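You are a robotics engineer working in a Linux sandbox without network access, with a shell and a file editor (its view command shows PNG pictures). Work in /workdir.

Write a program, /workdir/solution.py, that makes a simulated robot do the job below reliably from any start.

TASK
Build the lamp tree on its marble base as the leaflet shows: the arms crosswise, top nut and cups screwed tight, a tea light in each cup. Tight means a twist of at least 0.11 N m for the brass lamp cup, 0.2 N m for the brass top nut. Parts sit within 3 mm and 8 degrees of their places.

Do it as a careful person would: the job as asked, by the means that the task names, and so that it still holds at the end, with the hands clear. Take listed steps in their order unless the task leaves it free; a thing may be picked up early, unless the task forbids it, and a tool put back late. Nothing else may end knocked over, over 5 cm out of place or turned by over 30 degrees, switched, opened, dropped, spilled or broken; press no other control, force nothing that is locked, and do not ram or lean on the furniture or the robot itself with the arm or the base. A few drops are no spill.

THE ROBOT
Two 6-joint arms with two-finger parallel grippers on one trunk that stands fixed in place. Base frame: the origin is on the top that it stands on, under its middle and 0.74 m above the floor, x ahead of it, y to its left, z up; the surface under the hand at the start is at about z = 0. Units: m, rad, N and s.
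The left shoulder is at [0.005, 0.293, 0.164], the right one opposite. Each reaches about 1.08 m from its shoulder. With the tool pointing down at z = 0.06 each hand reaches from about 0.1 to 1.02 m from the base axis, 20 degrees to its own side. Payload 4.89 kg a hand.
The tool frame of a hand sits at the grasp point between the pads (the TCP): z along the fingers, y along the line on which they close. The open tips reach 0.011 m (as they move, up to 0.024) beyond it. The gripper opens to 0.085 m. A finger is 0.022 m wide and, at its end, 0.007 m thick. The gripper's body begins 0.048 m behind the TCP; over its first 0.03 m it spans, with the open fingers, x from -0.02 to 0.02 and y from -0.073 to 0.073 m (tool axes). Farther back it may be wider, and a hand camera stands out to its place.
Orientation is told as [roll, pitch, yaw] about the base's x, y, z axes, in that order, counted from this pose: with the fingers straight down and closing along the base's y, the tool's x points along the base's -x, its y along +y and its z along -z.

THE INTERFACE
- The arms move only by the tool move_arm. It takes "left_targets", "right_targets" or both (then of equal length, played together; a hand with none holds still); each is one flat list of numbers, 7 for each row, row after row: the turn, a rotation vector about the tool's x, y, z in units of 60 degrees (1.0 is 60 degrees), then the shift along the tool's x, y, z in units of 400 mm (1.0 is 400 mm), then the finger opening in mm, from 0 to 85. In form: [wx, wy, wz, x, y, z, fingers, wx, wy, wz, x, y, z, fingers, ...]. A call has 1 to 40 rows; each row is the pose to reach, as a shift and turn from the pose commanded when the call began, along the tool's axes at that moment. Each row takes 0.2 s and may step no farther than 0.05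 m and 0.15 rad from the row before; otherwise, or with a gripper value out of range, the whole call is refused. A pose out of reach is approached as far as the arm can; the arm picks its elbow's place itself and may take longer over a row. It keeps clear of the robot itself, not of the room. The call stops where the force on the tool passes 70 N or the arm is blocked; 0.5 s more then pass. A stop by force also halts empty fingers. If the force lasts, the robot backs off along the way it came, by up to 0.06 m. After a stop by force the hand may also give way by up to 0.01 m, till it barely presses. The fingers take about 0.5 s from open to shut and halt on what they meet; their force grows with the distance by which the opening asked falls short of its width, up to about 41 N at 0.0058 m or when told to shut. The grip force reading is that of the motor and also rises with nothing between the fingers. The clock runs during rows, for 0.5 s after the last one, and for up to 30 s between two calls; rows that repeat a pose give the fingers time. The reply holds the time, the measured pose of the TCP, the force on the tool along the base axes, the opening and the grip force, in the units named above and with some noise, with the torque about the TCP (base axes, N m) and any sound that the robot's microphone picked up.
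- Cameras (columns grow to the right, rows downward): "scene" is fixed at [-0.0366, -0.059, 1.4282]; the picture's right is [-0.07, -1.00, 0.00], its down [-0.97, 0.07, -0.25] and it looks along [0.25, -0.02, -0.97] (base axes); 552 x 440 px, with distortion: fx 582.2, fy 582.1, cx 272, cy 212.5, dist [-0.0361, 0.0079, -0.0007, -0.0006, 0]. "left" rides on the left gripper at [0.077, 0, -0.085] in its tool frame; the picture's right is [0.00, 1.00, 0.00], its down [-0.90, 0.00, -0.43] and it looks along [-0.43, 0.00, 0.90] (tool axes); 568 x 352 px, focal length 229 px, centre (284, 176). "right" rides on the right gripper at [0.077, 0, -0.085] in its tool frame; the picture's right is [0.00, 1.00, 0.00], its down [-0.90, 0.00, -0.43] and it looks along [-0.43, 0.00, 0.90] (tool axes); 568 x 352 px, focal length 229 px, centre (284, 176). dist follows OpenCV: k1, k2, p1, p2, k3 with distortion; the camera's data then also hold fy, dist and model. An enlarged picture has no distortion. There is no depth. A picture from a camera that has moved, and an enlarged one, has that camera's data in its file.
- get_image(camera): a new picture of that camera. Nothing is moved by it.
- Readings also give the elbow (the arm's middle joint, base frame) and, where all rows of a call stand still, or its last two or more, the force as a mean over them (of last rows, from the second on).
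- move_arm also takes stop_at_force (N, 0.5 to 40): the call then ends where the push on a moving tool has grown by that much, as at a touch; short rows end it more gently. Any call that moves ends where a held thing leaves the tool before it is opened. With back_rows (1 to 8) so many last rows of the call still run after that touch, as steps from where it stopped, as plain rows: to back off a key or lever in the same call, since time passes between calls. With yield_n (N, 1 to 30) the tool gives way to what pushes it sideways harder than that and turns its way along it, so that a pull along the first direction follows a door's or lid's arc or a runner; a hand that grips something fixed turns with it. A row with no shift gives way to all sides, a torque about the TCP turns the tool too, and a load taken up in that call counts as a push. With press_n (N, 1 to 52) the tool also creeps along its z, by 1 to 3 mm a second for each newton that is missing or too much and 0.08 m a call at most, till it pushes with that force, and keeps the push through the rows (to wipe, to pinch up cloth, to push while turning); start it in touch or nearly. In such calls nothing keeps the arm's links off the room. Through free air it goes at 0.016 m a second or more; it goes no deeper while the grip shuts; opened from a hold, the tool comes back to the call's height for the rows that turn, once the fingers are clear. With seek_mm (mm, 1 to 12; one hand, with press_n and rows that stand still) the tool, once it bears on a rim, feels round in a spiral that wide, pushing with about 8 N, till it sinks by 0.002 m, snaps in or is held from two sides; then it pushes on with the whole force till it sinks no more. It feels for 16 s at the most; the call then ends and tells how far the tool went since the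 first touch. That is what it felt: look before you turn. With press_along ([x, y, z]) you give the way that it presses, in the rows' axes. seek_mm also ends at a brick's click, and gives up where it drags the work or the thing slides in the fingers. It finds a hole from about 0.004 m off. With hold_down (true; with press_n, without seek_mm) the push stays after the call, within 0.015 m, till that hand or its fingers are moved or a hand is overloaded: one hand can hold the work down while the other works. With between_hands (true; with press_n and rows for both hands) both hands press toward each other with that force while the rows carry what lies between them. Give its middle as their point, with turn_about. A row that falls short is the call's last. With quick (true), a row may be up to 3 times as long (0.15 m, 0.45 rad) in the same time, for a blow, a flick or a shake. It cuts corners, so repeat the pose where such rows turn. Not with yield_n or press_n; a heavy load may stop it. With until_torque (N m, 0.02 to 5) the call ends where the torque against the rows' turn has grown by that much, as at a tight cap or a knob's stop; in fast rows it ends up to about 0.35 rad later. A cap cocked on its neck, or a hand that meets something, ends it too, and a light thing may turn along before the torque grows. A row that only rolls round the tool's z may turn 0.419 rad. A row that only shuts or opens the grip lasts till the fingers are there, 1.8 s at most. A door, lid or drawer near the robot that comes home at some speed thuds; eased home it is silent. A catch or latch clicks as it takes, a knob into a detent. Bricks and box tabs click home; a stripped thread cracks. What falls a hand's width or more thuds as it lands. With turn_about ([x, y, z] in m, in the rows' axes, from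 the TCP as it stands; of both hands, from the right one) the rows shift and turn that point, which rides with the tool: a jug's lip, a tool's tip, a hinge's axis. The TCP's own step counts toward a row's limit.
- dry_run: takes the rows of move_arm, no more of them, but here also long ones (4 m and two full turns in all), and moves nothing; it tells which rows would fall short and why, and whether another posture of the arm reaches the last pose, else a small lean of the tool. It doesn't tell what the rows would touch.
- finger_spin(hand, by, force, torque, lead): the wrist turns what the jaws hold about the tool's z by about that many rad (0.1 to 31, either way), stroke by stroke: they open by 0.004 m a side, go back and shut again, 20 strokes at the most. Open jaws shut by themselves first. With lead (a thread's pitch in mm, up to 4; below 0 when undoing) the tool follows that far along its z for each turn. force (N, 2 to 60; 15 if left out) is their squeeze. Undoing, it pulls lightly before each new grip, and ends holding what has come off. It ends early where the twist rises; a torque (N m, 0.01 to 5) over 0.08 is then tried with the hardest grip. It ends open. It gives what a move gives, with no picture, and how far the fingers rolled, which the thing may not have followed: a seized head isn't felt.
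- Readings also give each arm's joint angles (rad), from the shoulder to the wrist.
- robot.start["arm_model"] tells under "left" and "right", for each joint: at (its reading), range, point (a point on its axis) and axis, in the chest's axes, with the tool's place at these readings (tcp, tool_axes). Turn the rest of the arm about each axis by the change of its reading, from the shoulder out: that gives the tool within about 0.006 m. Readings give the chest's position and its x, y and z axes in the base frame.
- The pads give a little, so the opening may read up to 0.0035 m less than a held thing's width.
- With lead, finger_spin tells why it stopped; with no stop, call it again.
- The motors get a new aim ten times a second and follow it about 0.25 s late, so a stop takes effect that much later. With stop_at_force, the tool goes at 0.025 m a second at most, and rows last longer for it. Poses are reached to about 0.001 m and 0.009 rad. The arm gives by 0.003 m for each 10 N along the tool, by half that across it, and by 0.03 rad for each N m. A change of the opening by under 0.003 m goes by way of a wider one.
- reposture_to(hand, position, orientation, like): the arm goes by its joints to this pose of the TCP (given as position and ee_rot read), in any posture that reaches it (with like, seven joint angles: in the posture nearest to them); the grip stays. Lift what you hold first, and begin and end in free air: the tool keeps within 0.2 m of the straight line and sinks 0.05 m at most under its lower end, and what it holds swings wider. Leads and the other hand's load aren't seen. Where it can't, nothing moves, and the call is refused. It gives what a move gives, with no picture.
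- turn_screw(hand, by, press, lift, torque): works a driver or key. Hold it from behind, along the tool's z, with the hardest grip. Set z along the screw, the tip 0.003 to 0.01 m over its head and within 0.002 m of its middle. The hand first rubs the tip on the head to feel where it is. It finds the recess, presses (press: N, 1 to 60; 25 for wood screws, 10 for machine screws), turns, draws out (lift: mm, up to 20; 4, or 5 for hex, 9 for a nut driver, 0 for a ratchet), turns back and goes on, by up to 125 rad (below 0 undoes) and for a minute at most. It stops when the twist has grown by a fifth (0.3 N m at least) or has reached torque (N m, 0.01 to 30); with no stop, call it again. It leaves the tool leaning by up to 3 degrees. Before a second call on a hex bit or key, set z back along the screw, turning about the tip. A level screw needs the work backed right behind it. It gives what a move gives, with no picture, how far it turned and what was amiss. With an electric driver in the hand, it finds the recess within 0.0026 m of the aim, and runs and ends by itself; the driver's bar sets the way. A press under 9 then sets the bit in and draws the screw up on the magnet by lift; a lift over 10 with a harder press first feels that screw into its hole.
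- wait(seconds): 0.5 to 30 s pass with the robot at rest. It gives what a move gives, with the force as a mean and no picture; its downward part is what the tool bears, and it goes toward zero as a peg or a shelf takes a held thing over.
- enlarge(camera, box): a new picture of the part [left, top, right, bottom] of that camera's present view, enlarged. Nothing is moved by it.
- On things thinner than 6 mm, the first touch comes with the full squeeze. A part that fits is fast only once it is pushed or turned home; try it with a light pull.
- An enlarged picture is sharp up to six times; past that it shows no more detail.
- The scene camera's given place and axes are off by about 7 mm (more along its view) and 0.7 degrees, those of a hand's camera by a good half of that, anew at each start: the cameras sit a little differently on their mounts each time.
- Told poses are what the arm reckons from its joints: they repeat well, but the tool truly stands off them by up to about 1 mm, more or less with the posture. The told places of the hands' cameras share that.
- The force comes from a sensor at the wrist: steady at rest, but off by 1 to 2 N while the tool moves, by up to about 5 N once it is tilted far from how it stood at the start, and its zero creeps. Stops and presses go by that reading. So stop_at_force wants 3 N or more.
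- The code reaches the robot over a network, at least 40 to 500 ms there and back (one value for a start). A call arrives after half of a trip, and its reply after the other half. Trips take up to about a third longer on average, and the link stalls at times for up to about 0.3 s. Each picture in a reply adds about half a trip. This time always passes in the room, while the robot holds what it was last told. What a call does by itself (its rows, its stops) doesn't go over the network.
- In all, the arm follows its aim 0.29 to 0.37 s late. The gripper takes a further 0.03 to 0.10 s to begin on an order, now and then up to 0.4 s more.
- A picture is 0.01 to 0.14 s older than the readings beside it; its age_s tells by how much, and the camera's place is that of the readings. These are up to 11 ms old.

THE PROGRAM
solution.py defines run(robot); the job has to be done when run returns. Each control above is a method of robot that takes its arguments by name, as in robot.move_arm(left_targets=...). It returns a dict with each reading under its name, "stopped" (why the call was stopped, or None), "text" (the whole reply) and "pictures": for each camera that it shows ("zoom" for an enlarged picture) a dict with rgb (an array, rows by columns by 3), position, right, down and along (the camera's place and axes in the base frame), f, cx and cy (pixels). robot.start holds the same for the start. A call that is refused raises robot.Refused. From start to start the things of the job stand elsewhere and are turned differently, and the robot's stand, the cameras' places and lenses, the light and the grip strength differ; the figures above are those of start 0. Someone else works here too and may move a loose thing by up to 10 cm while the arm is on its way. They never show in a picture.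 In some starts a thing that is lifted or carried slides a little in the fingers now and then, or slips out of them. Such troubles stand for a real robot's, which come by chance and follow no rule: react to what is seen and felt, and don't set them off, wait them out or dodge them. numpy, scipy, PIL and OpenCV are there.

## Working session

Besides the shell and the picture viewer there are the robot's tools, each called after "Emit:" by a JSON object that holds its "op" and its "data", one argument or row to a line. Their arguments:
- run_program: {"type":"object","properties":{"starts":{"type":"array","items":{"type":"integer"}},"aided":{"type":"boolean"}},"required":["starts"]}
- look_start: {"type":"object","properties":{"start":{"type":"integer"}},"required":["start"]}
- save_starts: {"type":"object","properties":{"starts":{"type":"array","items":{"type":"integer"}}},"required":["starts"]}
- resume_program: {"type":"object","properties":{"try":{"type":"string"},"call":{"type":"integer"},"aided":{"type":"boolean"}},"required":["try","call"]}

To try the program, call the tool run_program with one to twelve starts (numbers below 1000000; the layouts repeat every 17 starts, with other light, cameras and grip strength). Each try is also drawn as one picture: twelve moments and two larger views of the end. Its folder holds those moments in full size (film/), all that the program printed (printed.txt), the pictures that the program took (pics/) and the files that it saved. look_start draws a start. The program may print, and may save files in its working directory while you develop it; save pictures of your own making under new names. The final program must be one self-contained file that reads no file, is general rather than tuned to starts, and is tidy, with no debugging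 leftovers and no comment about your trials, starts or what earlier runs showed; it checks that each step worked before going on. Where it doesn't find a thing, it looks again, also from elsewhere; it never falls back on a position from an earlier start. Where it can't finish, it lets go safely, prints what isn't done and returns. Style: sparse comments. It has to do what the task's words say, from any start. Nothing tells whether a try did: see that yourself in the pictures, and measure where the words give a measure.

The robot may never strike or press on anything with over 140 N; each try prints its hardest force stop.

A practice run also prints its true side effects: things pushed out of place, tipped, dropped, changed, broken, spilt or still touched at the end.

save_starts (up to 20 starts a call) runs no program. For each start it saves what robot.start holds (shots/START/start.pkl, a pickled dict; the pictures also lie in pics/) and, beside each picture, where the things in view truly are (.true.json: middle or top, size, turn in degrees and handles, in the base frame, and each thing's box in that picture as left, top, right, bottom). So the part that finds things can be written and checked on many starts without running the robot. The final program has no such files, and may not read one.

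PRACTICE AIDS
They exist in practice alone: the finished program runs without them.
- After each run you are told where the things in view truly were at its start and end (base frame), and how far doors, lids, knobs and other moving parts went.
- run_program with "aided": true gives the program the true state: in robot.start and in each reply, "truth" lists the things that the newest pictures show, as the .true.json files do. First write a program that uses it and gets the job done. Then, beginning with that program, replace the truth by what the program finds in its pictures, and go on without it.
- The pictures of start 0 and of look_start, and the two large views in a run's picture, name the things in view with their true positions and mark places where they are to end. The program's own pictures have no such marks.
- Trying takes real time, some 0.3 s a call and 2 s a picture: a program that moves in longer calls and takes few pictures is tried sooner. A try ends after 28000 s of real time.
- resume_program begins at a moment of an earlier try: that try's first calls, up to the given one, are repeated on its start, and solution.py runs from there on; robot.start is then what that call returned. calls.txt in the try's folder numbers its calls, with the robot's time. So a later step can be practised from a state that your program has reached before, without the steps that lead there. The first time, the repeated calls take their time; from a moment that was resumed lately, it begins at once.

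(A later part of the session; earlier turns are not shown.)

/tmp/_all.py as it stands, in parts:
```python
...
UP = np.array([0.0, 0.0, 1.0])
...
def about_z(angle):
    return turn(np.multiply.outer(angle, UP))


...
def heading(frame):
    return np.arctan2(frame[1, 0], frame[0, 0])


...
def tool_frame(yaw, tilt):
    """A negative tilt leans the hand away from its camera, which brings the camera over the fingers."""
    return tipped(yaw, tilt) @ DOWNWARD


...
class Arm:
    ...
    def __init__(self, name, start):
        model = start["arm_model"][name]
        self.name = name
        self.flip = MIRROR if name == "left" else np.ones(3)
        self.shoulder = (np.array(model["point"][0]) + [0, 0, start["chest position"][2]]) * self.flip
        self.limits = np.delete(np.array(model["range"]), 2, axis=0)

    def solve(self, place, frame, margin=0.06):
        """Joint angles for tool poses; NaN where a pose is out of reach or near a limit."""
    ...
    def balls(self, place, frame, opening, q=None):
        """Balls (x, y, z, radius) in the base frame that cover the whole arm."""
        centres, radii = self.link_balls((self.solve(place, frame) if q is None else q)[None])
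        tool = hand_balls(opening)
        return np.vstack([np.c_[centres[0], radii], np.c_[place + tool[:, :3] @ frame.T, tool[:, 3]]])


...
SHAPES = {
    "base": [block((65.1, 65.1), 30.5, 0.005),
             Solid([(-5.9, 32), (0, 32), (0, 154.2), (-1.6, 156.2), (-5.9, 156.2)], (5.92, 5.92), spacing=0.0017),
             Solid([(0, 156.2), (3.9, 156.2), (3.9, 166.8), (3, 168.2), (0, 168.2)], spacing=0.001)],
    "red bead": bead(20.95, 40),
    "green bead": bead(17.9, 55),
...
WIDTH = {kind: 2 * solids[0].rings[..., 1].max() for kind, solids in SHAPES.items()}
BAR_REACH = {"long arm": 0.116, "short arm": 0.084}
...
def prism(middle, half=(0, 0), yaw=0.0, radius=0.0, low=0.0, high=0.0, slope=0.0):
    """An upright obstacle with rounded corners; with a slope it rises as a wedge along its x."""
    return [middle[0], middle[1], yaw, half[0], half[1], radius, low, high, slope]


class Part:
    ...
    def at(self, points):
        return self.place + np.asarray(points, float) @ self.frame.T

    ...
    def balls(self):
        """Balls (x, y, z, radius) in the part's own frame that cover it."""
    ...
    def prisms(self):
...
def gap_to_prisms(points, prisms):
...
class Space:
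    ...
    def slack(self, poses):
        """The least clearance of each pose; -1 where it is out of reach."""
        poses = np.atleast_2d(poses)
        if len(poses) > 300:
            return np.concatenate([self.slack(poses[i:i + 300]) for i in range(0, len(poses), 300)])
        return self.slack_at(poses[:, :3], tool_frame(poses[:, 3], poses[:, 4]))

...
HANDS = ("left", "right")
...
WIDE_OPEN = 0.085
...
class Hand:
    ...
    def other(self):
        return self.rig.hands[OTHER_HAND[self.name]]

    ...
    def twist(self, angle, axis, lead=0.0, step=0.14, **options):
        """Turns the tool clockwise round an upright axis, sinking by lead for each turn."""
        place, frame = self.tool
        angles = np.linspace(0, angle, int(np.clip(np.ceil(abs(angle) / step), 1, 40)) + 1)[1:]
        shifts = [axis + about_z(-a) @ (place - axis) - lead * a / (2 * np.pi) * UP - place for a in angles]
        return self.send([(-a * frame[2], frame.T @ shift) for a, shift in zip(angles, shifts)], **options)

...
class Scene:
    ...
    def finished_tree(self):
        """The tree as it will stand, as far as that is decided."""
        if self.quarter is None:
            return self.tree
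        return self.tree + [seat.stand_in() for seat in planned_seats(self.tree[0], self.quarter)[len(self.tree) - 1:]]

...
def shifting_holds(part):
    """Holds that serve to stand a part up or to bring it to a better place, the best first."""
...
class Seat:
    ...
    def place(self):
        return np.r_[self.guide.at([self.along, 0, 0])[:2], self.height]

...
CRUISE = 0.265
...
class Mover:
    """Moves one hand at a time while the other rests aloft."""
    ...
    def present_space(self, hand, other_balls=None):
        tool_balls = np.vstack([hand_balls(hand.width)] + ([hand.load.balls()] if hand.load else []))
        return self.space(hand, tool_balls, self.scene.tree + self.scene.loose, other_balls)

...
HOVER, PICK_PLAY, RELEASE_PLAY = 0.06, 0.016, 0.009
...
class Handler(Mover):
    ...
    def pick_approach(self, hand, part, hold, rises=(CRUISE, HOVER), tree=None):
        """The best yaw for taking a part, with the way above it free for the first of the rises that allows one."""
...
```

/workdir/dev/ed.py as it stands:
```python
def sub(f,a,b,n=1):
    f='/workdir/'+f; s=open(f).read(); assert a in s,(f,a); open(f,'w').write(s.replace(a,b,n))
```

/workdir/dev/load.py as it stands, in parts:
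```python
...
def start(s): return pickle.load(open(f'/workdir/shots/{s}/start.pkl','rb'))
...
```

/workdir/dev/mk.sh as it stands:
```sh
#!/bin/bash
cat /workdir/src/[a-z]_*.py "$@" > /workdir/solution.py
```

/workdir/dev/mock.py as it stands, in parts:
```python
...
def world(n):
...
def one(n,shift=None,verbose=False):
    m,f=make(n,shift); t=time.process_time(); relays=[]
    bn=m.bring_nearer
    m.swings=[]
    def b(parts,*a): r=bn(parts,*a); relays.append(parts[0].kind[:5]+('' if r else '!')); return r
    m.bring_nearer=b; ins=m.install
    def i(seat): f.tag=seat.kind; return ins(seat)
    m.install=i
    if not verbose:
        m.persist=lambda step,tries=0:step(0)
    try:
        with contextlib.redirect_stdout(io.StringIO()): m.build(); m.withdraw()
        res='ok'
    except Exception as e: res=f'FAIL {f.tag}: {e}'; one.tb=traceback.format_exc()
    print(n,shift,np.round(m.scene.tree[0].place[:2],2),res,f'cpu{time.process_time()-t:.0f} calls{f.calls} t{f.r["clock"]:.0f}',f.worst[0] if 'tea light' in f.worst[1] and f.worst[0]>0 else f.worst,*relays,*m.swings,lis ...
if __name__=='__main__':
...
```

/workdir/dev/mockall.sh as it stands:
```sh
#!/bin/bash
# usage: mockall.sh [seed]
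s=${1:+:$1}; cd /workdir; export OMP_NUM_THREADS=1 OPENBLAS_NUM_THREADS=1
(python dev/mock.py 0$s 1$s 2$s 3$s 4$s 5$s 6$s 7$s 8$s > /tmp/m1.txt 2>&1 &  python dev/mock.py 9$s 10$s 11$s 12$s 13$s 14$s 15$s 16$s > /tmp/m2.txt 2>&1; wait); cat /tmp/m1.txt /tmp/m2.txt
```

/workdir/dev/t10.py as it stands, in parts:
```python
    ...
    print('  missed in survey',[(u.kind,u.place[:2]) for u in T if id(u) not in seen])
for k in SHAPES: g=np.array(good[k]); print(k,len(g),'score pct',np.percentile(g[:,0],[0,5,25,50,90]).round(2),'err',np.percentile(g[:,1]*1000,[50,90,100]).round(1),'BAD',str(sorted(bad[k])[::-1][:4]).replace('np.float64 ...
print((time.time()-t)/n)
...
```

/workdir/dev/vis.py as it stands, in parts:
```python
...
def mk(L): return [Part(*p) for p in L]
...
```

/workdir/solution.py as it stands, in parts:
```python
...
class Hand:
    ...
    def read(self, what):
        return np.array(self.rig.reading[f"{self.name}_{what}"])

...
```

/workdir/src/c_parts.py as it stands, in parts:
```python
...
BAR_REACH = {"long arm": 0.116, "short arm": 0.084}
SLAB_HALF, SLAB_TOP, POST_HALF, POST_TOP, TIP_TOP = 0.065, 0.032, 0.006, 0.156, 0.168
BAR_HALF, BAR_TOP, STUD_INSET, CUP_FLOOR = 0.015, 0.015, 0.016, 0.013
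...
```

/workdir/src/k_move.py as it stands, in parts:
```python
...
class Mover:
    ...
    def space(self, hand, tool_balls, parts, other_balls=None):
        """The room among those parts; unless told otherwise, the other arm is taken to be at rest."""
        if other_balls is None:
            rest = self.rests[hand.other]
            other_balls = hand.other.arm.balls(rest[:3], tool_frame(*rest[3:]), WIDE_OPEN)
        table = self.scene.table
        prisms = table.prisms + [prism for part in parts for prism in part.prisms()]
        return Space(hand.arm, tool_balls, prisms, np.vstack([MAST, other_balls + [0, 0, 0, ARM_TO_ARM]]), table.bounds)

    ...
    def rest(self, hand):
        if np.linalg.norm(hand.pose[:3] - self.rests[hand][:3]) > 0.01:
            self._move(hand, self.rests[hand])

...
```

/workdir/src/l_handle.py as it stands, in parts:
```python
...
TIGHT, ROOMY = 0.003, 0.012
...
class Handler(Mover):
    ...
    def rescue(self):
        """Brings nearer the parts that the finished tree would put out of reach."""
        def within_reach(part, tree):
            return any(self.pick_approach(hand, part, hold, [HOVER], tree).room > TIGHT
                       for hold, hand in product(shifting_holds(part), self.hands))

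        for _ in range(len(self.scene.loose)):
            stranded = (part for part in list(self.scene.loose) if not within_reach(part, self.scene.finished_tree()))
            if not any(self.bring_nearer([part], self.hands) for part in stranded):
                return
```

```bash
cd /workdir && dev/mk.sh && python - <<'EOF'
import ast,re,collections
s=open('solution.py').read(); t=ast.parse(s)
names=collections.Counter(re.findall(r'[A-Za-z_]\w*',s))
print('used once:',[n for n in {x.name for x in ast.walk(t) if isinstance(x,(ast.FunctionDef,ast.ClassDef))}|{x.id for x in ast.walk(t) if isinstance(x,ast.Name) and isinstance(x.ctx,ast.Store)}|{x.attr for x in ast.walk(t) if isinstance(x,ast.Attribute) and isinstance(x.ctx,ast.Store)} if names[n]==1])
for f in ast.walk(t):
    if isinstance(f,ast.FunctionDef):
        st={x.id for x in ast.walk(f) if isinstance(x,ast.Name) and isinstance(x.ctx,ast.Store)}|{a.arg for a in f.args.args}
        ld={x.id for x in ast.walk(f) if isinstance(x,ast.Name) and isinstance(x.ctx,ast.Load)}
        u=st-ld-{'_','self','cls'}
        if u: print(f.name,u)
L=s.split('\n'); print(len(L),'lines; longest',max(map(len,L)),'over130',sum(len(l)>130 for l in L))
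for i,l in enumerate(L):
    if '#' in l and '-----' not in l: print(i+1,l.strip())
EOF
time dev/mockall.sh 101 | cut -c1-200
```

```text
used once: ['POST_TOP']
2091 lines; longest 147 over130 11
345 # A pose is (x, y, z, yaw, tilt).
379 # The shoulder's housing sweeps low over the table, so a tree near it bars all that lies beyond.
1117 ARM_PLAY = 0.1  # rad
1119 # How far a part leans once it has fallen over; a cup on its side rolls upright again.
1293 # The beads and the long arm are held so that the post passes beside the hand.
1298 # Where each round part is widest: the middle of that band and half its height.
1559 SIDE_GIVE = 0.00015  # metres for each newton
1750 LOOSE, SNUG = 0.09, 0.12  # N m
1999 # Slipping briskly over a part's facets gives it about a third more twist than slipping slowly.
0 101 [0.2  0.05] ok cpu19 calls393 t697 0.0005 cup cup tea l 4.7 3.9 4.7 2.1 2.1 [0]
1 101 [ 0.26 -0.01] ok cpu37 calls445 t774 0.0005 red b top n cup cup tea l tea l 4.7 3.9 3.1 2.1 0.5 [0]
2 101 [0.28 0.11] ok cpu37 calls407 t732 0.0005 cup cup tea l tea l 4.7 3.9 3.9 2.1 2.1 [0]
3 101 [ 0.33 -0.  ] ok cpu35 calls430 t759 0.0005 top n cup cup tea l tea l 4.7 3.9 4.7 2.1 2.1 [0]
4 101 [0.2  0.05] ok cpu21 calls390 t660 (0.0001, ' build>install>step>mount>fetch>pick>shift>send>move green bead') cup cup tea l 4.7 3.1 0.5 2.1 2.1 [0]
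5 101 [ 0.24 -0.02] ok cpu26 calls406 t691 0.0005 tea l top n cup tea l 4.7 2.6 2.6 2.1 2.1 [0]
6 101 [0.29 0.02] ok cpu27 calls395 t707 0.0005 cup tea l tea l 4.7 4.7 3.9 2.1 2.1 [0]
7 101 [ 0.22 -0.06] ok cpu30 calls394 t709 0.0005 cup cup tea l 4.7 3.9 4.7 2.1 2.1 [0]
8 101 [ 0.24 -0.01] ok cpu28 calls410 t725 0.0005 cup top n tea l tea l 4.7 4.7 2.1 2.1 2.1 [0]
9 101 [ 0.18 -0.09] FAIL green bead: no hand can get at the green bead cpu9 calls58 t96 (0.0074, ' build>install>step>mount>put>shift>send>move red bead') green! tea l green! green! green! [0]
10 101 [0.25 0.09] ok cpu20 calls393 t697 0.0005 cup tea l tea l 4.7 4.7 3.9 2.1 2.1 [0]
11 101 [0.22 0.04] ok cpu26 calls423 t741 0.0005 top n cup cup tea l tea l 4.7 2.6 3.9 2.1 2.1 [0]
12 101 [ 0.31 -0.35] FAIL cup: no hand can reach the place of the cup cpu24 calls186 t322 (0.0024, ' build>install>step>mount>put>shift>send>move short arm') tea l! cup cup cup tea l tea l! tea l! tea
13 101 [0.28 0.12] FAIL red bead: no hand can get at the red bead cpu3 calls0 t0 (1, '') red b! red b! [0]
14 101 [ 0.26 -0.09] FAIL cup: no hand can get at the cup cpu20 calls217 t407 (0.0024, ' build>install>step>mount>put>shift>send>move short arm') cup! cup! cup! cup! cup! cup! cup! cup! cup! cup! 4.7 
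15 101 [0.28 0.18] ok cpu22 calls398 t705 (-0.0015, ' ld>install>step>mount>fetch>bring_nearer>pick>grip>send>move cup') top n cup tea l 4.7 3.9 2.6 2.1 1.0 [0]
16 101 [ 0.31 -0.02] FAIL short arm: the left arm has no clear way cpu27 calls70 t117 (0.0056, ' build>install>step>mount>fetch>pick>grip>send>move short arm') tea l! tea l! tea l! tea l! [0]
real	4m24.352s
user	5m49.382s
sys	1m5.162s
```

```bash
cd /workdir && cat dev/mock2.py; cat > /tmp/lay.py <<'EOF'
__name__='x'
exec(open('/workdir/dev/mock.py').read())
S=800; im=np.full((int(0.75*S),int(1.7*S),3),255,np.uint8)
def px(p): return (int((0.85-p[1])*S),int((0.7-p[0])*S))
col={'base':(0,0,0),'red bead':(0,0,255),'green bead':(0,160,0),'long arm':(0,100,200),'short arm':(100,180,255),'top nut':(200,0,200),'cup':(0,200,200),'tea light':(255,120,0)}
for n in range(17):
    tree,loose,tb=world(n); st=start(n)
    print(n,'base',tree[0][1][:2].round(3),'bounds',np.round(tb[3],2),'shoulders',[np.round(st['arm_model'][h]['point'][0],3).tolist() for h in HANDS],'chest z',st['chest position'][2],'nprisms',len(tb[2]))
    for k,p,f in tree+loose:
        cv2.circle(im,px(p),7 if k=='base' else 5,col[k],-1); cv2.putText(im,str(n),(px(p)[0]+5,px(p)[1]),0,0.35,col[k],1)
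for y in(-.293,0,.293): cv2.circle(im,px((0,y)),int(0.07*S),(120,120,120),1)
for x in np.arange(0,.7,.1): cv2.line(im,px((x,.85)),px((x,-.85)),(225,225,225),1)
for y in np.arange(-.8,.81,.1): cv2.line(im,px((0,y)),px((.7,y)),(225,225,225),1)
cv2.imwrite('/tmp/v.png',im)
EOF
python /tmp/lay.py
```

```text
def _fasten(s,hand,seat):
    hold=FITTING_HOLD[seat.kind]; ap=s.seat_approach(hand,seat); yaw=ap.yaw+ap.swing/2
    s.travel(hand,hold.pose(seat.place+seat.clear*UP,yaw)); keep=s.scene.tree; s.scene.tree=keep[:-1]
    hand.descend(*hold.tool(seat.place,yaw))
    hand.twist(ap.swing,seat.place); hand.roll(-ap.swing); hand.roll(0.3); s.let_go(hand,seat.kind,seat.clear); s.scene.tree=keep
    s.swings.append(round(ap.swing,1))
Builder.fasten=_fasten
def _lower(s,hand,height,*a,**k): hand.shift((height-hand.load.part(hand.tool).place[2])*UP); return 0
Handler.lower=_lower
Builder.seated=lambda s,hand,seat:seat.stand_in()
_pk=Handler.pick
def pk(s,hand,part,hold):
    hand.rig.robot.grab=hold.kind; return _pk(s,hand,part,hold)
Handler.pick=pk
def fit_tree(*a): return 0.9
0 base [0.24  0.041] bounds [-0.54  0.92  0.75] shoulders [[0.06, 0.42, 0.0], [0.06, -0.42, 0.0]] chest z 0.1638 nprisms 25
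1 base [ 0.301 -0.02 ] bounds [-0.55  0.92  0.82] shoulders [[0.06, 0.42, 0.0], [0.06, -0.42, 0.0]] chest z 0.1641 nprisms 37
2 base [0.325 0.1  ] bounds [-0.54  1.09  0.92] shoulders [[0.06, 0.42, 0.0], [0.06, -0.42, 0.0]] chest z 0.1642 nprisms 82
3 base [ 0.37  -0.011] bounds [-0.54  1.08  0.75] shoulders [[0.06, 0.42, 0.0], [0.06, -0.42, 0.0]] chest z 0.164 nprisms 26
4 base [ 0.183 -0.039] bounds [-0.55  0.87  0.75] shoulders [[0.06, 0.42, 0.0], [0.06, -0.42, 0.0]] chest z 0.164 nprisms 28
5 base [0.279 0.026] bounds [-0.54  0.91  0.75] shoulders [[0.06, 0.42, 0.0], [0.06, -0.42, 0.0]] chest z 0.1641 nprisms 32
6 base [0.347 0.046] bounds [-0.54  1.09  0.72] shoulders [[0.06, 0.42, 0.0], [0.06, -0.42, 0.0]] chest z 0.164 nprisms 38
7 base [ 0.256 -0.063] bounds [-0.59  1.09  0.81] shoulders [[0.06, 0.42, 0.0], [0.06, -0.42, 0.0]] chest z 0.1639 nprisms 47
8 base [ 0.281 -0.019] bounds [-0.59  0.91  0.7 ] shoulders [[0.06, 0.42, 0.0], [0.06, -0.42, 0.0]] chest z 0.164 nprisms 43
9 base [ 0.22 -0.02] bounds [-0.55  0.92  0.86] shoulders [[0.06, 0.42, 0.0], [0.06, -0.42, 0.0]] chest z 0.1641 nprisms 38
10 base [0.239 0.008] bounds [-0.54  0.9   0.75] shoulders [[0.06, 0.42, 0.0], [0.06, -0.42, 0.0]] chest z 0.1639 nprisms 20
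11 base [0.249 0.012] bounds [-0.54  0.89  0.65] shoulders [[0.06, 0.42, 0.0], [0.06, -0.42, 0.0]] chest z 0.164 nprisms 32
12 base [ 0.295 -0.286] bounds [-0.84  0.91  0.74] shoulders [[0.06, 0.42, 0.0], [0.06, -0.42, 0.0]] chest z 0.164 nprisms 55
13 base [0.269 0.032] bounds [-0.54  0.88  0.75] shoulders [[0.06, 0.42, 0.0], [0.06, -0.42, 0.0]] chest z 0.1638 nprisms 27
14 base [ 0.321 -0.062] bounds [-0.59  0.9   0.74] shoulders [[0.06, 0.42, 0.0], [0.06, -0.42, 0.0]] chest z 0.164 nprisms 22
15 base [0.264 0.091] bounds [-0.54  0.88  0.75] shoulders [[0.06, 0.42, 0.0], [0.06, -0.42, 0.0]] chest z 0.1639 nprisms 27
16 base [ 0.408 -0.033] bounds [-0.54  1.06  0.74] shoulders [[0.06, 0.42, 0.0], [0.06, -0.42, 0.0]] chest z 0.164 nprisms 38
```

View /tmp/v.png

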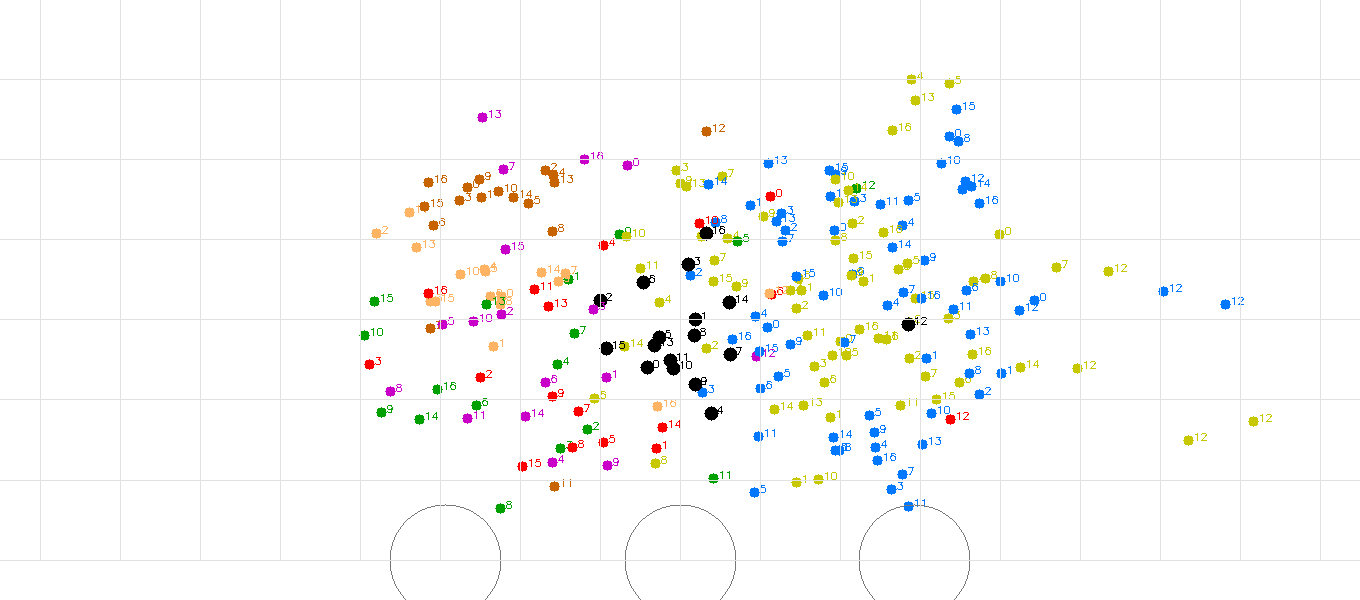

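```bash
cd /workdir && cat > dev/remix.py <<'EOF'
import sys
_argv=sys.argv[1:]; __name__='x'
exec(open('/workdir/dev/mock.py').read())
W=[world(n) for n in range(17)]
def offs(n): return np.array([0,-0.3,0]) if n==12 else np.zeros(3)
POOL={}
for n,(tree,loose,tb) in enumerate(W):
    for k,p,f in tree+loose: POOL.setdefault(k,[]).append((p-offs(n),f))
def outline(c): return c.at(SHAPES[c.kind][0].rings[:3].reshape(-1,3) if c.kind not in ('base',*BAR_REACH) else np.array([[x*SHAPES[c.kind][0].half[0],y*SHAPES[c.kind][0].half[1],0] for x in np.linspace(-1,1,15) for y in np.linspace(-1,1,5)]))*[1,1,0]+0.005*UP
def gap(c,others): return gap_to_prisms(outline(c) if c.kind in ('base',*BAR_REACH) else c.place[None]*[1,1,0]+0.005*UP,np.array(others)).min()-(0 if c.kind in ('base',*BAR_REACH) else WIDTH[c.kind]/2)
FEET=[prism((0,0),radius=.06,high=1),prism((.06,.42),radius=.08,high=1),prism((.06,-.42),radius=.08,high=1)]
def stats():
    for n,(tree,loose,tb) in enumerate(W):
        P=mk(tree+loose)
        print(n,'parts',np.round(sorted(gap(c,[q for x in P if x is not c for q in x.prisms()]) for c in P)[:6:2],3),'base',round(gap(P[0],[q for x in P[1:] for q in x.prisms()]),3),'table',round(min(gap(c,tb[2]) for c in P),3),'feet',round(min(gap(c,FEET) for c in P),3))
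def remix(seed):
    rg=np.random.default_rng(seed); n=int(rg.integers(17)); tb=W[n][2]
    while True:
        P=[]
        for k in ['base','long arm','short arm','red bead','green bead','top nut']+['cup']*4+['tea light']*4:
            for _ in range(100):
                p,f=POOL[k][rg.integers(len(POOL[k]))]
                c=Part(k,(p+offs(n)+np.r_[rg.normal(0,0.012,2),0])*[1,1,0],about_z(rg.uniform(-3,3) if k=='base' else heading(f)+rg.normal(0,.1)))
                if gap(c,FEET)>0.03 and gap(c,tb[2])>0.012 and (not P or gap(c,[q for x in P for q in x.prisms()])>0.028): P.append(c); break
        if len(P)==14: break
    L=[(p.kind,p.place,p.frame) for p in P]
    return n,(L[:1],L[1:],tb)
_make=make
def make(seed,shift=None):
    global world
    n,w=remix(seed); old=world; world=lambda n:w
    try: return _make(n)
    finally: world=old
if _argv==['stats']: stats()
elif _argv and _argv[0]!='none':
    for a in _argv:
        one(int(a))
        if os.environ.get('TB'): print(getattr(one,'tb','')[:2500])
EOF
python dev/remix.py stats
```

```text
0 parts [0.031 0.044 0.05 ] base 0.068 table 0.033 feet 0.118
1 parts [0.03  0.033 0.046] base 0.03 table 0.04 feet 0.061
2 parts [0.025 0.042 0.042] base 0.026 table 0.031 feet 0.055
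3 parts [0.03  0.036 0.045] base 0.03 table 0.026 feet 0.06
4 parts [0.04  0.046 0.047] base 0.04 table 0.039 feet 0.062
5 parts [0.036 0.038 0.038] base 0.044 table 0.03 feet 0.046
6 parts [0.027 0.029 0.032] base 0.032 table 0.032 feet 0.074
7 parts [0.026 0.043 0.046] base 0.026 table 0.039 feet 0.05
8 parts [0.032 0.042 0.043] base 0.032 table 0.02 feet 0.042
9 parts [0.02  0.027 0.039] base 0.027 table 0.04 feet 0.035
10 parts [0.031 0.033 0.048] base 0.062 table 0.017 feet 0.063
11 parts [0.026 0.037 0.043] base 0.026 table 0.018 feet 0.032
12 parts [0.026 0.029 0.031] base 0.029 table 0.027 feet 0.041
13 parts [0.022 0.026 0.035] base 0.056 table 0.018 feet 0.044
14 parts [0.039 0.048 0.048] base 0.053 table 0.041 feet 0.051
15 parts [0.02  0.029 0.033] base 0.066 table 0.006 feet 0.069
16 parts [0.04  0.046 0.053] base 0.041 table 0.021 feet 0.05
```

```bash
cd /workdir && sed -i 's/x.prisms()\])>0.028/x.prisms()])>0.024/' dev/remix.py && cat > dev/remixall.sh <<'EOF'
#!/bin/bash
# usage: remixall.sh first last
cd /workdir; export OMP_NUM_THREADS=1 OPENBLAS_NUM_THREADS=1 MALLOC_TRIM_THRESHOLD_=2000000000 MALLOC_MMAP_THRESHOLD_=2000000000
python dev/remix.py $(seq $1 2 $2) > /tmp/m1.txt 2>&1 &
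sleep 1; python dev/remix.py $(seq $(($1+1)) 2 $2) > /tmp/m2.txt 2>&1; wait
cat /tmp/m1.txt /tmp/m2.txt | sort -n > /tmp/remix_$1_$2.txt
echo "ok: $(grep -c ' ok ' /tmp/remix_$1_$2.txt)"; grep -v ' ok ' /tmp/remix_$1_$2.txt | cut -c1-230; grep ' ok .*(-0' /tmp/remix_$1_$2.txt | cut -c1-200
EOF
chmod +x dev/remixall.sh; time dev/remixall.sh 0 39
```

```text
ok: 37
8 None [ 0.26 -0.29] FAIL tea light: no hand can get at the tea light cpu51 calls490 t888 (-0.001, ' build>install>step>travel>_move>go>send>move cup') tea l! cup tea l! tea l tea l! tea l tea l! tea l tea l! tea l! tea l! tea l! 
17 None [ 0.33 -0.37] FAIL cup: no hand can reach the place of the cup cpu13 calls212 t371 (0.0024, ' build>install>step>mount>put>shift>send>move short arm') cup tea l 4.7 2.6 2.6 [0]
30 None [ 0.19 -0.05] FAIL cup: no hand can get at the cup cpu35 calls268 t479 (0.0024, ' build>install>step>mount>put>shift>send>move short arm') top n cup cup cup cup! 4.7 2.1 3.1 2.1 [1]
real	8m40.524s
user	16m40.693s
sys	0m0.653s
```

```bash
cd /workdir && cat > dev/drawmix.py <<'EOF'
import sys
args=sys.argv[1:]; sys.argv=['x','none']
exec(open('/workdir/dev/remix.py').read())
S=700
def draw(m,title=''):
    im=np.full((int(0.75*S),int(1.5*S),3),255,np.uint8)
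    def px(p): return (int((0.6-p[1])*S),int((0.7-p[0])*S))
    col={'base':(160,160,160),'red bead':(0,0,255),'green bead':(0,160,0),'long arm':(0,100,200),'short arm':(100,180,255),'top nut':(200,0,200),'cup':(0,200,200),'tea light':(255,120,0)}
    for x in np.arange(0,.7,.1): cv2.line(im,px((x,.85)),px((x,-.95)),(230,230,230),1)
    for y in np.arange(-.8,.81,.1): cv2.line(im,px((0,y)),px((.7,y)),(230,230,230),1)
    def pr(q,c,t):
        if q[3]+q[4]>0: cv2.polylines(im,[np.array([px(np.array(q[:2])+about_z(q[2])[:2,:2]@[a*q[3],b*q[4]]) for a,b in((1,1),(1,-1),(-1,-1),(-1,1))])],True,c,2)
        else: cv2.circle(im,px(q[:2]),int(q[5]*S),c,t)
    for q in m.scene.table.prisms+FEET: pr(q,(90,90,90),1)
    for p in m.scene.tree+m.scene.loose:
        for q in p.prisms(): pr(q,col[p.kind],-1)
    for y in m.scene.table.bounds[:2]: cv2.line(im,px((0,y)),px((.7,y)),(0,0,0),1)
    cv2.putText(im,title,(5,20),0,0.6,(0,0,0),1); return im
if args:
    rows=[]
    for a in args:
        m,f=make(int(a)); i0=draw(m,a+' start'); m,f=one(int(a)); rows.append(np.hstack([i0,draw(m,a+' end')]))
    cv2.imwrite('/tmp/v.png',cv2.resize(np.vstack(rows),None,fx=.75,fy=.75,interpolation=cv2.INTER_AREA))
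EOF
export MALLOC_TRIM_THRESHOLD_=2000000000 MALLOC_MMAP_THRESHOLD_=2000000000; python dev/drawmix.py 8 17 30 | cut -c1-400; grep "\-0\.[23][0-9]*\] ok" /tmp/remix_0_39.txt | cut -c1-150
```

```text
8 None [ 0.26 -0.29] FAIL tea light: no hand can get at the tea light cpu61 calls490 t888 (-0.001, ' build>install>step>travel>_move>go>send>move cup') tea l! cup tea l! tea l tea l! tea l tea l! tea l tea l! tea l! tea l! tea l! tea l! cup tea l! cup tea l! cup tea l! cup tea l! tea l! tea l! tea l! tea l! 4.7 2.6 3.1 2.1 1.0 [1]
17 None [ 0.33 -0.37] FAIL cup: no hand can reach the place of the cup cpu11 calls212 t371 (0.0024, ' build>install>step>mount>put>shift>send>move short arm') cup tea l 4.7 2.6 2.6 [0]
30 None [ 0.19 -0.05] FAIL cup: no hand can get at the cup cpu28 calls268 t479 (0.0024, ' build>install>step>mount>put>shift>send>move short arm') top n cup cup cup cup! 4.7 2.1 3.1 2.1 [1]
4 None [ 0.41 -0.31] ok cpu18 calls387 t668 0.0005 short tea l tea l 4.7 2.6 3.9 2.1 2.1 [0]
```

View /tmp/v.png

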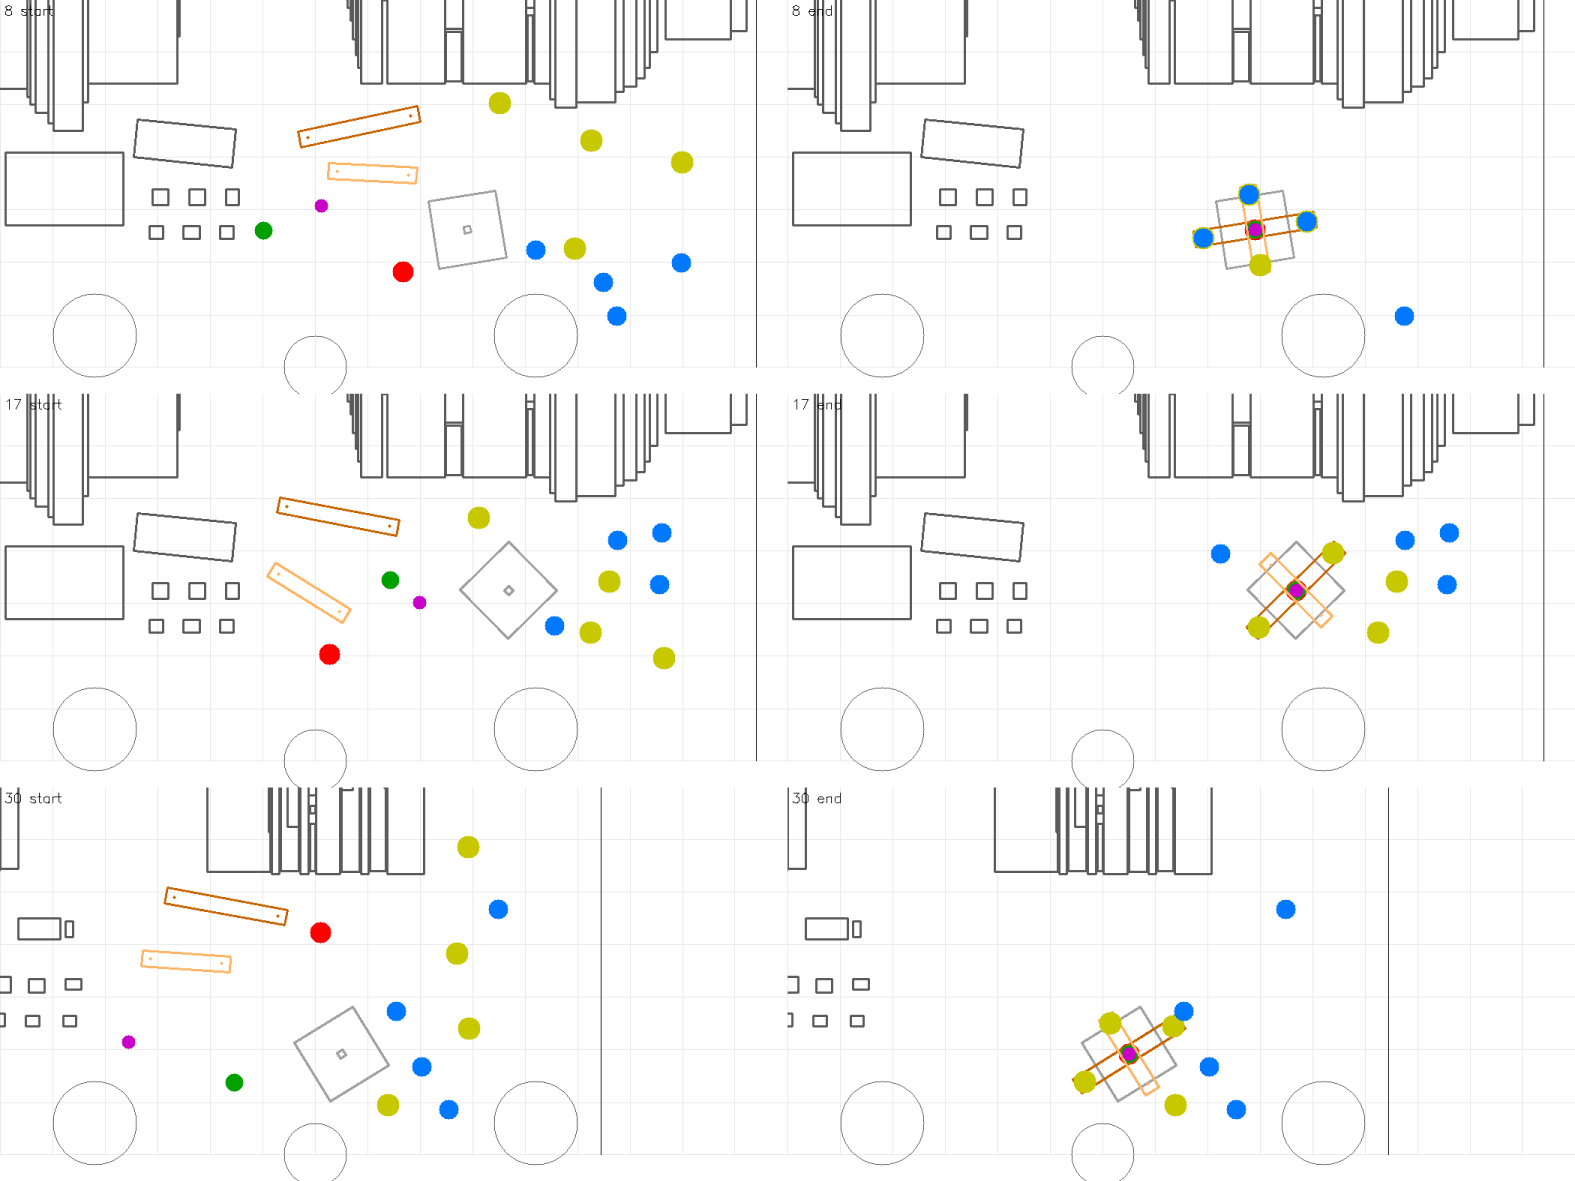

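```bash
cd /workdir && cat > /tmp/d30.py <<'EOF'
import sys
args=sys.argv[1:]; sys.argv=['x','none']
exec(open('/workdir/dev/remix.py').read())
out=sys.stdout
_p=Handler.pick
def p(s,hand,part,hold):
    ap=[s.pick_approach(hand,part,hold,[r]).room for r in (CRUISE,HOVER)]
    r=_p(s,hand,part,hold); print('pick',hand.name,part.kind,part.place[:2].round(3),hold.tilt,np.round(ap,4),r,file=out); return r
Handler.pick=p
_w=Mover._way
def w(s,hand,a,b):
    try: return _w(s,hand,a,b)
    except NoWay:
        sp=s.present_space(hand,hand.other.balls()); print('  noway',hand.name,a,b,sp.slack([a,b]),'other',hand.other.pose,file=out); raise
Mover._way=w
m,f=one(int(args[0]))
for part in m.scene.loose:
    print(part.kind,part.place[:2].round(3))
    for h in m.hands: print('   ',h.name,[(hold.tilt,round(m.pick_approach(h,part,hold,[HOVER]).room,4),round(m.pick_approach(h,part,hold,[CRUISE]).room,4)) for hold in shifting_holds(part)])
EOF
export MALLOC_TRIM_THRESHOLD_=2000000000 MALLOC_MMAP_THRESHOLD_=2000000000; python /tmp/d30.py 30 | sed 's/np.float64//g' | cut -c1-260
```

```text
pick right red bead [ 0.424 -0.01 ] -0.95 [0.012 0.012] True
pick right long arm [0.473 0.169] 0.15 [0.012 0.012] True
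pick right green bead [0.137 0.154] -0.69 [0.0115 0.012 ] True
pick left short arm [0.369 0.245] 0.0 [0.012 0.012] True
pick left top nut [0.214 0.356] -0.3 [0.0118 0.0118] True
pick left top nut [0.32 0.35] 0.0 [0.012 0.012] True
pick right cup [ 0.384 -0.271] 0 [0.012 0.012] True
pick left cup [ 0.42 -0.2 ] 0.0 [0.012 0.012] True
pick right cup [ 0.587 -0.292] 0.0 [0.012 0.012] True
pick right cup [ 0.24  -0.294] -0.3 [0.012 0.012] True
pick right cup [ 0.295 -0.3  ] 0.0 [0.012 0.012] True
  noway right [ 0.2501 -0.0149  0.265   1.2708  0.    ] [ 0.0893 -0.1397  0.0864 -3.0107 -0.9   ] [0.0302 0.03  ] other [ 0.33  0.48  0.55 -0.    0.  ]
pick right cup [ 0.095 -0.139] -0.9 [-0.0028  0.012 ] False
30 None [ 0.19 -0.05] FAIL cup: no hand can get at the cup cpu36 calls268 t479 (0.0024, ' build>install>step>mount>put>shift>send>move short arm') top n cup cup cup cup! 4.7 2.1 3.1 2.1 [1]
cup [ 0.095 -0.139]
    left [(0, (-0.0103), (-0.0103)), (-0.3, (-0.0217), (-0.0217)), (0.3, (-0.0136), (-0.0136)), (-0.6, (-0.022), (-0.022)), (0.6, (-0.022), (-0.022)), (-0.9, (-0.0208), (-0.0208)), (0.9, (-0.0208), (-0.0208))]
    right [(0, (-0.0717), (-0.1285)), (-0.3, (-0.0136), (-0.0673)), (0.3, (-0.0136), (-0.068)), (-0.6, (0.0013), (-0.0175)), (0.6, (0.0013), (-0.0175)), (-0.9, -1, -1), (0.9, (-0.0017), (-0.0028))]
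tea light [ 0.467 -0.349]
    left [(0, 0.012, (-1.0)), (-0.3, 0.012, 0.012), (0.3, 0.012, 0.012), (-0.6, 0.012, 0.012), (0.6, 0.012, 0.012), (-0.9, 0.012, 0.012), (0.9, (-0.0021), (-0.0021))]
    right [(0, (0.0046), (0.0046)), (-0.3, 0.012, 0.012), (0.3, 0.012, 0.012), (-0.6, 0.012, 0.012), (0.6, 0.012, 0.012), (-0.9, 0.012, 0.012), (0.9, (-0.0021), (-0.0021))]
tea light [ 0.087 -0.255]
    left [(0, (-0.1202), (-0.1202)), (-0.3, (-0.0919), (-0.093)), (0.3, (-0.0967), (-0.098)), (-0.6, (-0.0941), (-0.0965)), (0.6, (-0.0677), (-0.0684)), (-0.9, (-0.0638), (-0.0663)), (0.9, (-0.0428), (-0.0663))]
    right [(0, (-1.0), (-1.0)), (-0.3, (-0.0612), (-0.0633)), (0.3, (-0.0791), (-0.0933)), (-0.6, (-0.0076), (-0.0253)), (0.6, (-0.0155), (-0.0612)), (-0.9, (0.0079), (-0.0028)), (0.9, (-0.0021), (-0.0368))]
tea light [ 0.273 -0.155]
    left [(0, (-0.0231), (-0.0231)), (-0.3, (0.0013), (0.0004)), (0.3, (-0.0071), (-0.0071)), (-0.6, 0.012, (0.0077)), (0.6, 0.012, (0.0077)), (-0.9, 0.012, (0.0103)), (0.9, (-0.0021), (-0.0021))]
    right [(0, (-0.0231), (-0.0231)), (-0.3, (0.0013), (0.0013)), (0.3, (-0.0071), (-0.0071)), (-0.6, 0.012, (0.0114)), (0.6, 0.012, (0.0114)), (-0.9, 0.012, 0.012), (0.9, (-0.0021), (-0.0021))]
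tea light [ 0.168 -0.203]
    left [(0, (-0.0308), (-0.0308)), (-0.3, (-0.0273), (-0.0268)), (0.3, (-0.007), (-0.0078)), (-0.6, (-0.0098), (-0.0119)), (0.6, (-0.0046), (-0.007)), (-0.9, (0.0027), (-0.0145)), (0.9, (-0.0021), (-0.0145))]
    right [(0, (-0.0436), (-0.0664)), (-0.3, (0.011), (0.0034)), (0.3, (0.011), (0.0034)), (-0.6, (-0.0004), (-0.0001)), (0.6, (-0.0004), (-0.0001)), (-0.9, (0.0077), (-0.003)), (0.9, (-0.0021), (-0.003))]
```

```bash
cd /workdir && cp -r src /tmp/src_036 && python - <<'EOF'
exec(open('dev/ed.py').read())
sub('src/l_handle.py','''        """Brings nearer the parts that the finished tree would put out of reach."""
        def within_reach(part, tree):
            return any(self.pick_approach(hand, part, hold, [HOVER], tree).room > TIGHT
                       for hold, hand in product(shifting_holds(part), self.hands))

        for _ in range(len(self.scene.loose)):
            stranded = (part for part in list(self.scene.loose) if not within_reach(part, self.scene.finished_tree()))
''','''        """Brings nearer the parts to which the finished tree would bar the way from above."""
        def within_reach(part):
            return any(self.pick_approach(hand, part, hold, [CRUISE], self.scene.finished_tree()).room > TIGHT
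                       for hold, hand in product(shifting_holds(part), self.hands))

        for _ in range(len(self.scene.loose)):
            stranded = (part for part in list(self.scene.loose) if not within_reach(part))
''')
sub('src/c_parts.py','SLAB_HALF, SLAB_TOP, POST_HALF, POST_TOP, TIP_TOP = 0.065, 0.032, 0.006, 0.156, 0.168','SLAB_HALF, SLAB_TOP, POST_HALF, TIP_TOP = 0.065, 0.032, 0.006, 0.168')
sub('src/m_build.py',"# Slipping briskly over a part's facets gives it about a third more twist than slipping slowly.","# Where the grip is weak, brisk strokes that slip over the part's facets add twist.")
EOF
sed -i 's/OPENBLAS_NUM_THREADS=1$/OPENBLAS_NUM_THREADS=1 MALLOC_TRIM_THRESHOLD_=2000000000 MALLOC_MMAP_THRESHOLD_=2000000000/' dev/mockall.sh
dev/mockall.sh | cut -c1-170; export MALLOC_TRIM_THRESHOLD_=2000000000 MALLOC_MMAP_THRESHOLD_=2000000000; python dev/remix.py 30 | cut -c1-250
```

```text
0 None [0.24 0.04] ok cpu25 calls401 t698 0.0005 cup cup tea l 4.7 3.9 1.6 2.1 2.1 [0]
1 None [ 0.3  -0.02] ok cpu30 calls423 t738 0.0005 cup cup cup tea l tea l 4.7 4.7 2.6 2.1 2.1 [0]
2 None [0.32 0.1 ] ok cpu50 calls436 t759 0.0005 top n cup cup tea l tea l tea l 4.7 4.7 2.6 2.1 2.1 [0]
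3 None [ 0.37 -0.01] ok cpu26 calls394 t684 0.0005 tea l cup tea l 4.7 4.7 3.1 2.1 2.1 [0]
4 None [ 0.18 -0.04] ok cpu35 calls413 t720 0.0005 cup tea l tea l tea l 4.7 0.5 4.7 2.1 2.1 [0]
5 None [0.28 0.03] ok cpu21 calls372 t658 0.0005 cup tea l 4.7 3.9 2.6 2.1 2.1 [0]
6 None [0.35 0.05] ok cpu31 calls383 t674 0.0005 cup tea l 4.7 4.7 3.9 2.1 2.1 [0]
7 None [ 0.26 -0.06] ok cpu48 calls423 t747 0.0005 tea l cup cup cup tea l 4.7 4.7 2.6 2.1 2.1 [0]
8 None [ 0.28 -0.02] ok cpu33 calls386 t665 0.0005 top n tea l tea l 4.7 4.7 2.1 2.1 2.1 [0]
9 None [ 0.22 -0.02] ok cpu30 calls369 t655 0.0005 cup tea l 4.7 2.6 3.9 2.1 2.1 [0]
10 None [0.24 0.01] ok cpu29 calls407 t723 0.0005 short cup tea l tea l 4.7 2.6 4.7 2.1 2.1 [0]
11 None [0.25 0.01] ok cpu31 calls430 t754 0.0005 tea l top n cup cup tea l 4.7 3.1 3.9 2.1 2.1 [0]
12 None [ 0.29 -0.29] FAIL tea light: the left arm has no clear way cpu29 calls387 t693 (0.0024, ' build>install>step>mount>put>shift>send>move short arm') cup cup cup te
13 None [0.27 0.03] ok cpu25 calls370 t656 0.0005 tea l tea l 4.7 4.7 3.9 2.1 2.1 [0]
14 None [ 0.32 -0.06] ok cpu22 calls388 t680 0.0005 cup cup tea l 4.7 3.9 3.1 2.1 2.1 [0]
15 None [0.26 0.09] ok cpu31 calls414 t726 0.0005 cup cup cup tea l 4.7 3.9 4.7 2.1 2.1 [0]
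16 None [ 0.41 -0.03] ok cpu49 calls402 t696 0.0005 cup tea l tea l tea l 4.7 4.7 2.1 2.1 2.1 [0]
30 None [ 0.19 -0.05] ok cpu55 calls482 t842 0.0005 cup tea l top n cup tea l tea l tea l 4.7 2.1 3.1 2.1 2.1 [0]
```

```bash
cd /workdir && sed -e "s#^exec(open('/workdir/dev/remix.py').read())#exec(open('/workdir/dev/remix.py').read())\nif args[0][0]=='L': make=_make; args[0]=args[0][1:]#" -e '/^for part in m.scene.loose/,$d' /tmp/d30.py > dev/dmix.py && echo "print(getattr(one,'tb','')[-1500:])" >> dev/dmix.py; export MALLOC_TRIM_THRESHOLD_=2000000000 MALLOC_MMAP_THRESHOLD_=2000000000; python dev/dmix.py L12 | sed 's/np.float64//g' | cut -c1-260
```

```text
pick right red bead [ 0.176 -0.338] -0.95 [0.0068 0.0068] True
pick right cup [ 0.15  -0.636] -0.3 [0.012 0.012] True
pick right cup [ 0.173 -0.717] 0 [0.012 0.012] True
pick right cup [ 0.24  -0.496] -0.3 [0.012 0.012] True
pick right tea light [ 0.319 -0.682] 0 [0.012 0.012] True
pick right tea light [ 0.312 -0.425] 0 [0.012 0.012] True
pick right long arm [ 0.536 -0.033] 0.15 [0.012 0.012] True
pick right green bead [ 0.464 -0.221] -0.69 [0.012 0.012] True
pick right short arm [ 0.334 -0.112] 0.0 [0.012 0.012] True
pick right top nut [ 0.254 -0.095] 0.0 [0.012 0.012] True
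pick left cup [0.295 0.025] 0.0 [0.012 0.012] True
pick left cup [ 0.42 -0.15] 0.0 [0.012 0.012] True
pick right cup [ 0.395 -0.4  ] 0.0 [0.012 0.012] True
pick right cup [ 0.361 -0.536] -0.6 [0.012 0.012] True
pick right cup [ 0.445 -0.425] 0.0 [0.012 0.012] True
pick left tea light [ 0.495 -0.125] 0.0 [0.012 0.012] True
  noway left [ 0.3223 -0.4148  0.1736  0.3927  0.    ] [ 0.2917 -0.3409  0.2036  0.3927  0.    ] [ 0.0223 -0.0038] other [ 0.33 -0.34  0.55 -0.    0.  ]
12 None [ 0.29 -0.29] FAIL tea light: the left arm has no clear way cpu48 calls387 t693 (0.0024, ' build>install>step>mount>put>shift>send>move short arm') cup cup cup tea l tea l cup 4.7 2.6 4.7 2.1 2.1 [0]
Traceback (most recent call last):
  File "<string>", line 76, in one
  File "/tmp/_all.py", line 2068, in build
    self.install(in_cup(cup))
    ~~~~~~~~~~~~^^^^^^^^^^^^^
  File "<string>", line 71, in i
  File "/tmp/_all.py", line 2041, in install
    self.persist(step)
    ~~~~~~~~~~~~^^^^^^
  File "<string>", line 74, in <lambda>
  File "/tmp/_all.py", line 2037, in step
    hand = found[0] if seat.part else self.mount(seat, anew=mishaps % 2 == 0)
                                      ~~~~~~~~~~^^^^^^^^^^^^^^^^^^^^^^^^^^^^^
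  File "/tmp/_all.py", line 1937, in mount
    if not self.put(hand, seat):
           ~~~~~~~~^^^^^^^^^^^^
  File "/tmp/_all.py", line 1875, in put
    approach, load = self.aim(hand, seat), hand.load
                     ~~~~~~~~^^^^^^^^^^^^
  File "/tmp/_all.py", line 1860, in aim
    self.travel(hand, pose)
    ~~~~~~~~~~~^^^^^^^^^^^^
  File "/tmp/_all.py", line 1476, in travel
    self._move(hand, goal)
    ~~~~~~~~~~^^^^^^^^^^^^
  File "/tmp/_all.py", line 1461, in _move
    for corner in self._way(hand, last, aim):
                  ~~~~~~~~~^^^^^^^^^^^^^^^^^
  File "/workdir/dev/dmix.py", line 13, in w
    try: return _w(s,hand,a,b)
                ~~^^^^^^^^^^^^
  File "/tmp/_all.py", line 1452, in _way
    raise NoWay(f"the {hand.name} arm has no clear way")
x.NoWay: the left arm has no clear way
```

```bash
cd /workdir && python - <<'EOF'
s=open('dev/dmix.py').read()
s=s.replace("file=out); raise","file=out); print(s.rests[hand.other],s.present_space(hand).slack([a,b]),hand.other.read('joint angles'),hand.other.arm.solve(s.rests[hand.other][:3],tool_frame(0,0)),hand.other.width,hand.other.load,file=out); raise")
open('/tmp/dd.py','w').write(s)
EOF
export MALLOC_TRIM_THRESHOLD_=2000000000 MALLOC_MMAP_THRESHOLD_=2000000000; python /tmp/dd.py L12 | grep -A2 noway | cut -c1-360
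```

```text
  noway left [ 0.3223 -0.4148  0.1736  0.3927  0.    ] [ 0.2917 -0.3409  0.2036  0.3927  0.    ] [ 0.0223 -0.0038] other [ 0.33 -0.34  0.55 -0.    0.  ]
[ 0.33 -0.34  0.55  0.    0.  ] [0.0264 0.0103] [-0.2079 -0.3988  0.      1.3224  0.9236  1.5708 -0.2079] [-0.2079 -0.3988  1.3224  0.9236  1.5708 -0.2079] 0.0541 None
12 None [ 0.29 -0.29] FAIL tea light: the left arm has no clear way cpu42 calls387 t693 (0.0024, ' build>install>step>mount>put>shift>send>move short arm') cup cup cup tea l tea l cup 4.7 2.6 4.7 2.1 2.1 [0]
```

```bash
cd /workdir && python - <<'EOF'
exec(open('dev/ed.py').read())
sub('src/k_move.py','other_balls = hand.other.arm.balls(rest[:3], tool_frame(*rest[3:]), WIDE_OPEN)','other_balls = hand.other.arm.balls(rest[:3], tool_frame(*rest[3:]), hand.other.width)')
EOF
export MALLOC_TRIM_THRESHOLD_=2000000000 MALLOC_MMAP_THRESHOLD_=2000000000; python dev/mock.py 12 | cut -c1-200; dev/remixall.sh 40 99
```

```text
12 None [ 0.29 -0.29] ok cpu38 calls495 t856 0.0005 cup cup cup tea l tea l cup tea l 4.7 2.6 4.7 2.1 2.1 [0]
Still running in the background as job /tmp/bash_jobs.1000/e6c3a2ca1459 (pid 10710).
```

```bash
cat /tmp/bash_jobs.1000/e6c3a2ca1459/stdout
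```

```text
12 None [ 0.29 -0.29] ok cpu38 calls495 t856 0.0005 cup cup cup tea l tea l cup tea l 4.7 2.6 4.7 2.1 2.1 [0]
ok: 58
78 None [ 0.26 -0.37] FAIL long arm: the right arm has no clear way cpu10 calls94 t170 (0.0074, ' build>install>step>mount>put>shift>send>move red bead') cup tea l tea l [0]
85 None [ 0.23 -0.27] FAIL cup: no hand can get at the cup cpu87 calls336 t614 (0.0024, ' build>install>step>mount>put>shift>send>move short arm') cup cup! tea l! cup cup! tea l cup! tea l! tea l cup! tea l! cup! tea l! cup! tea l
```

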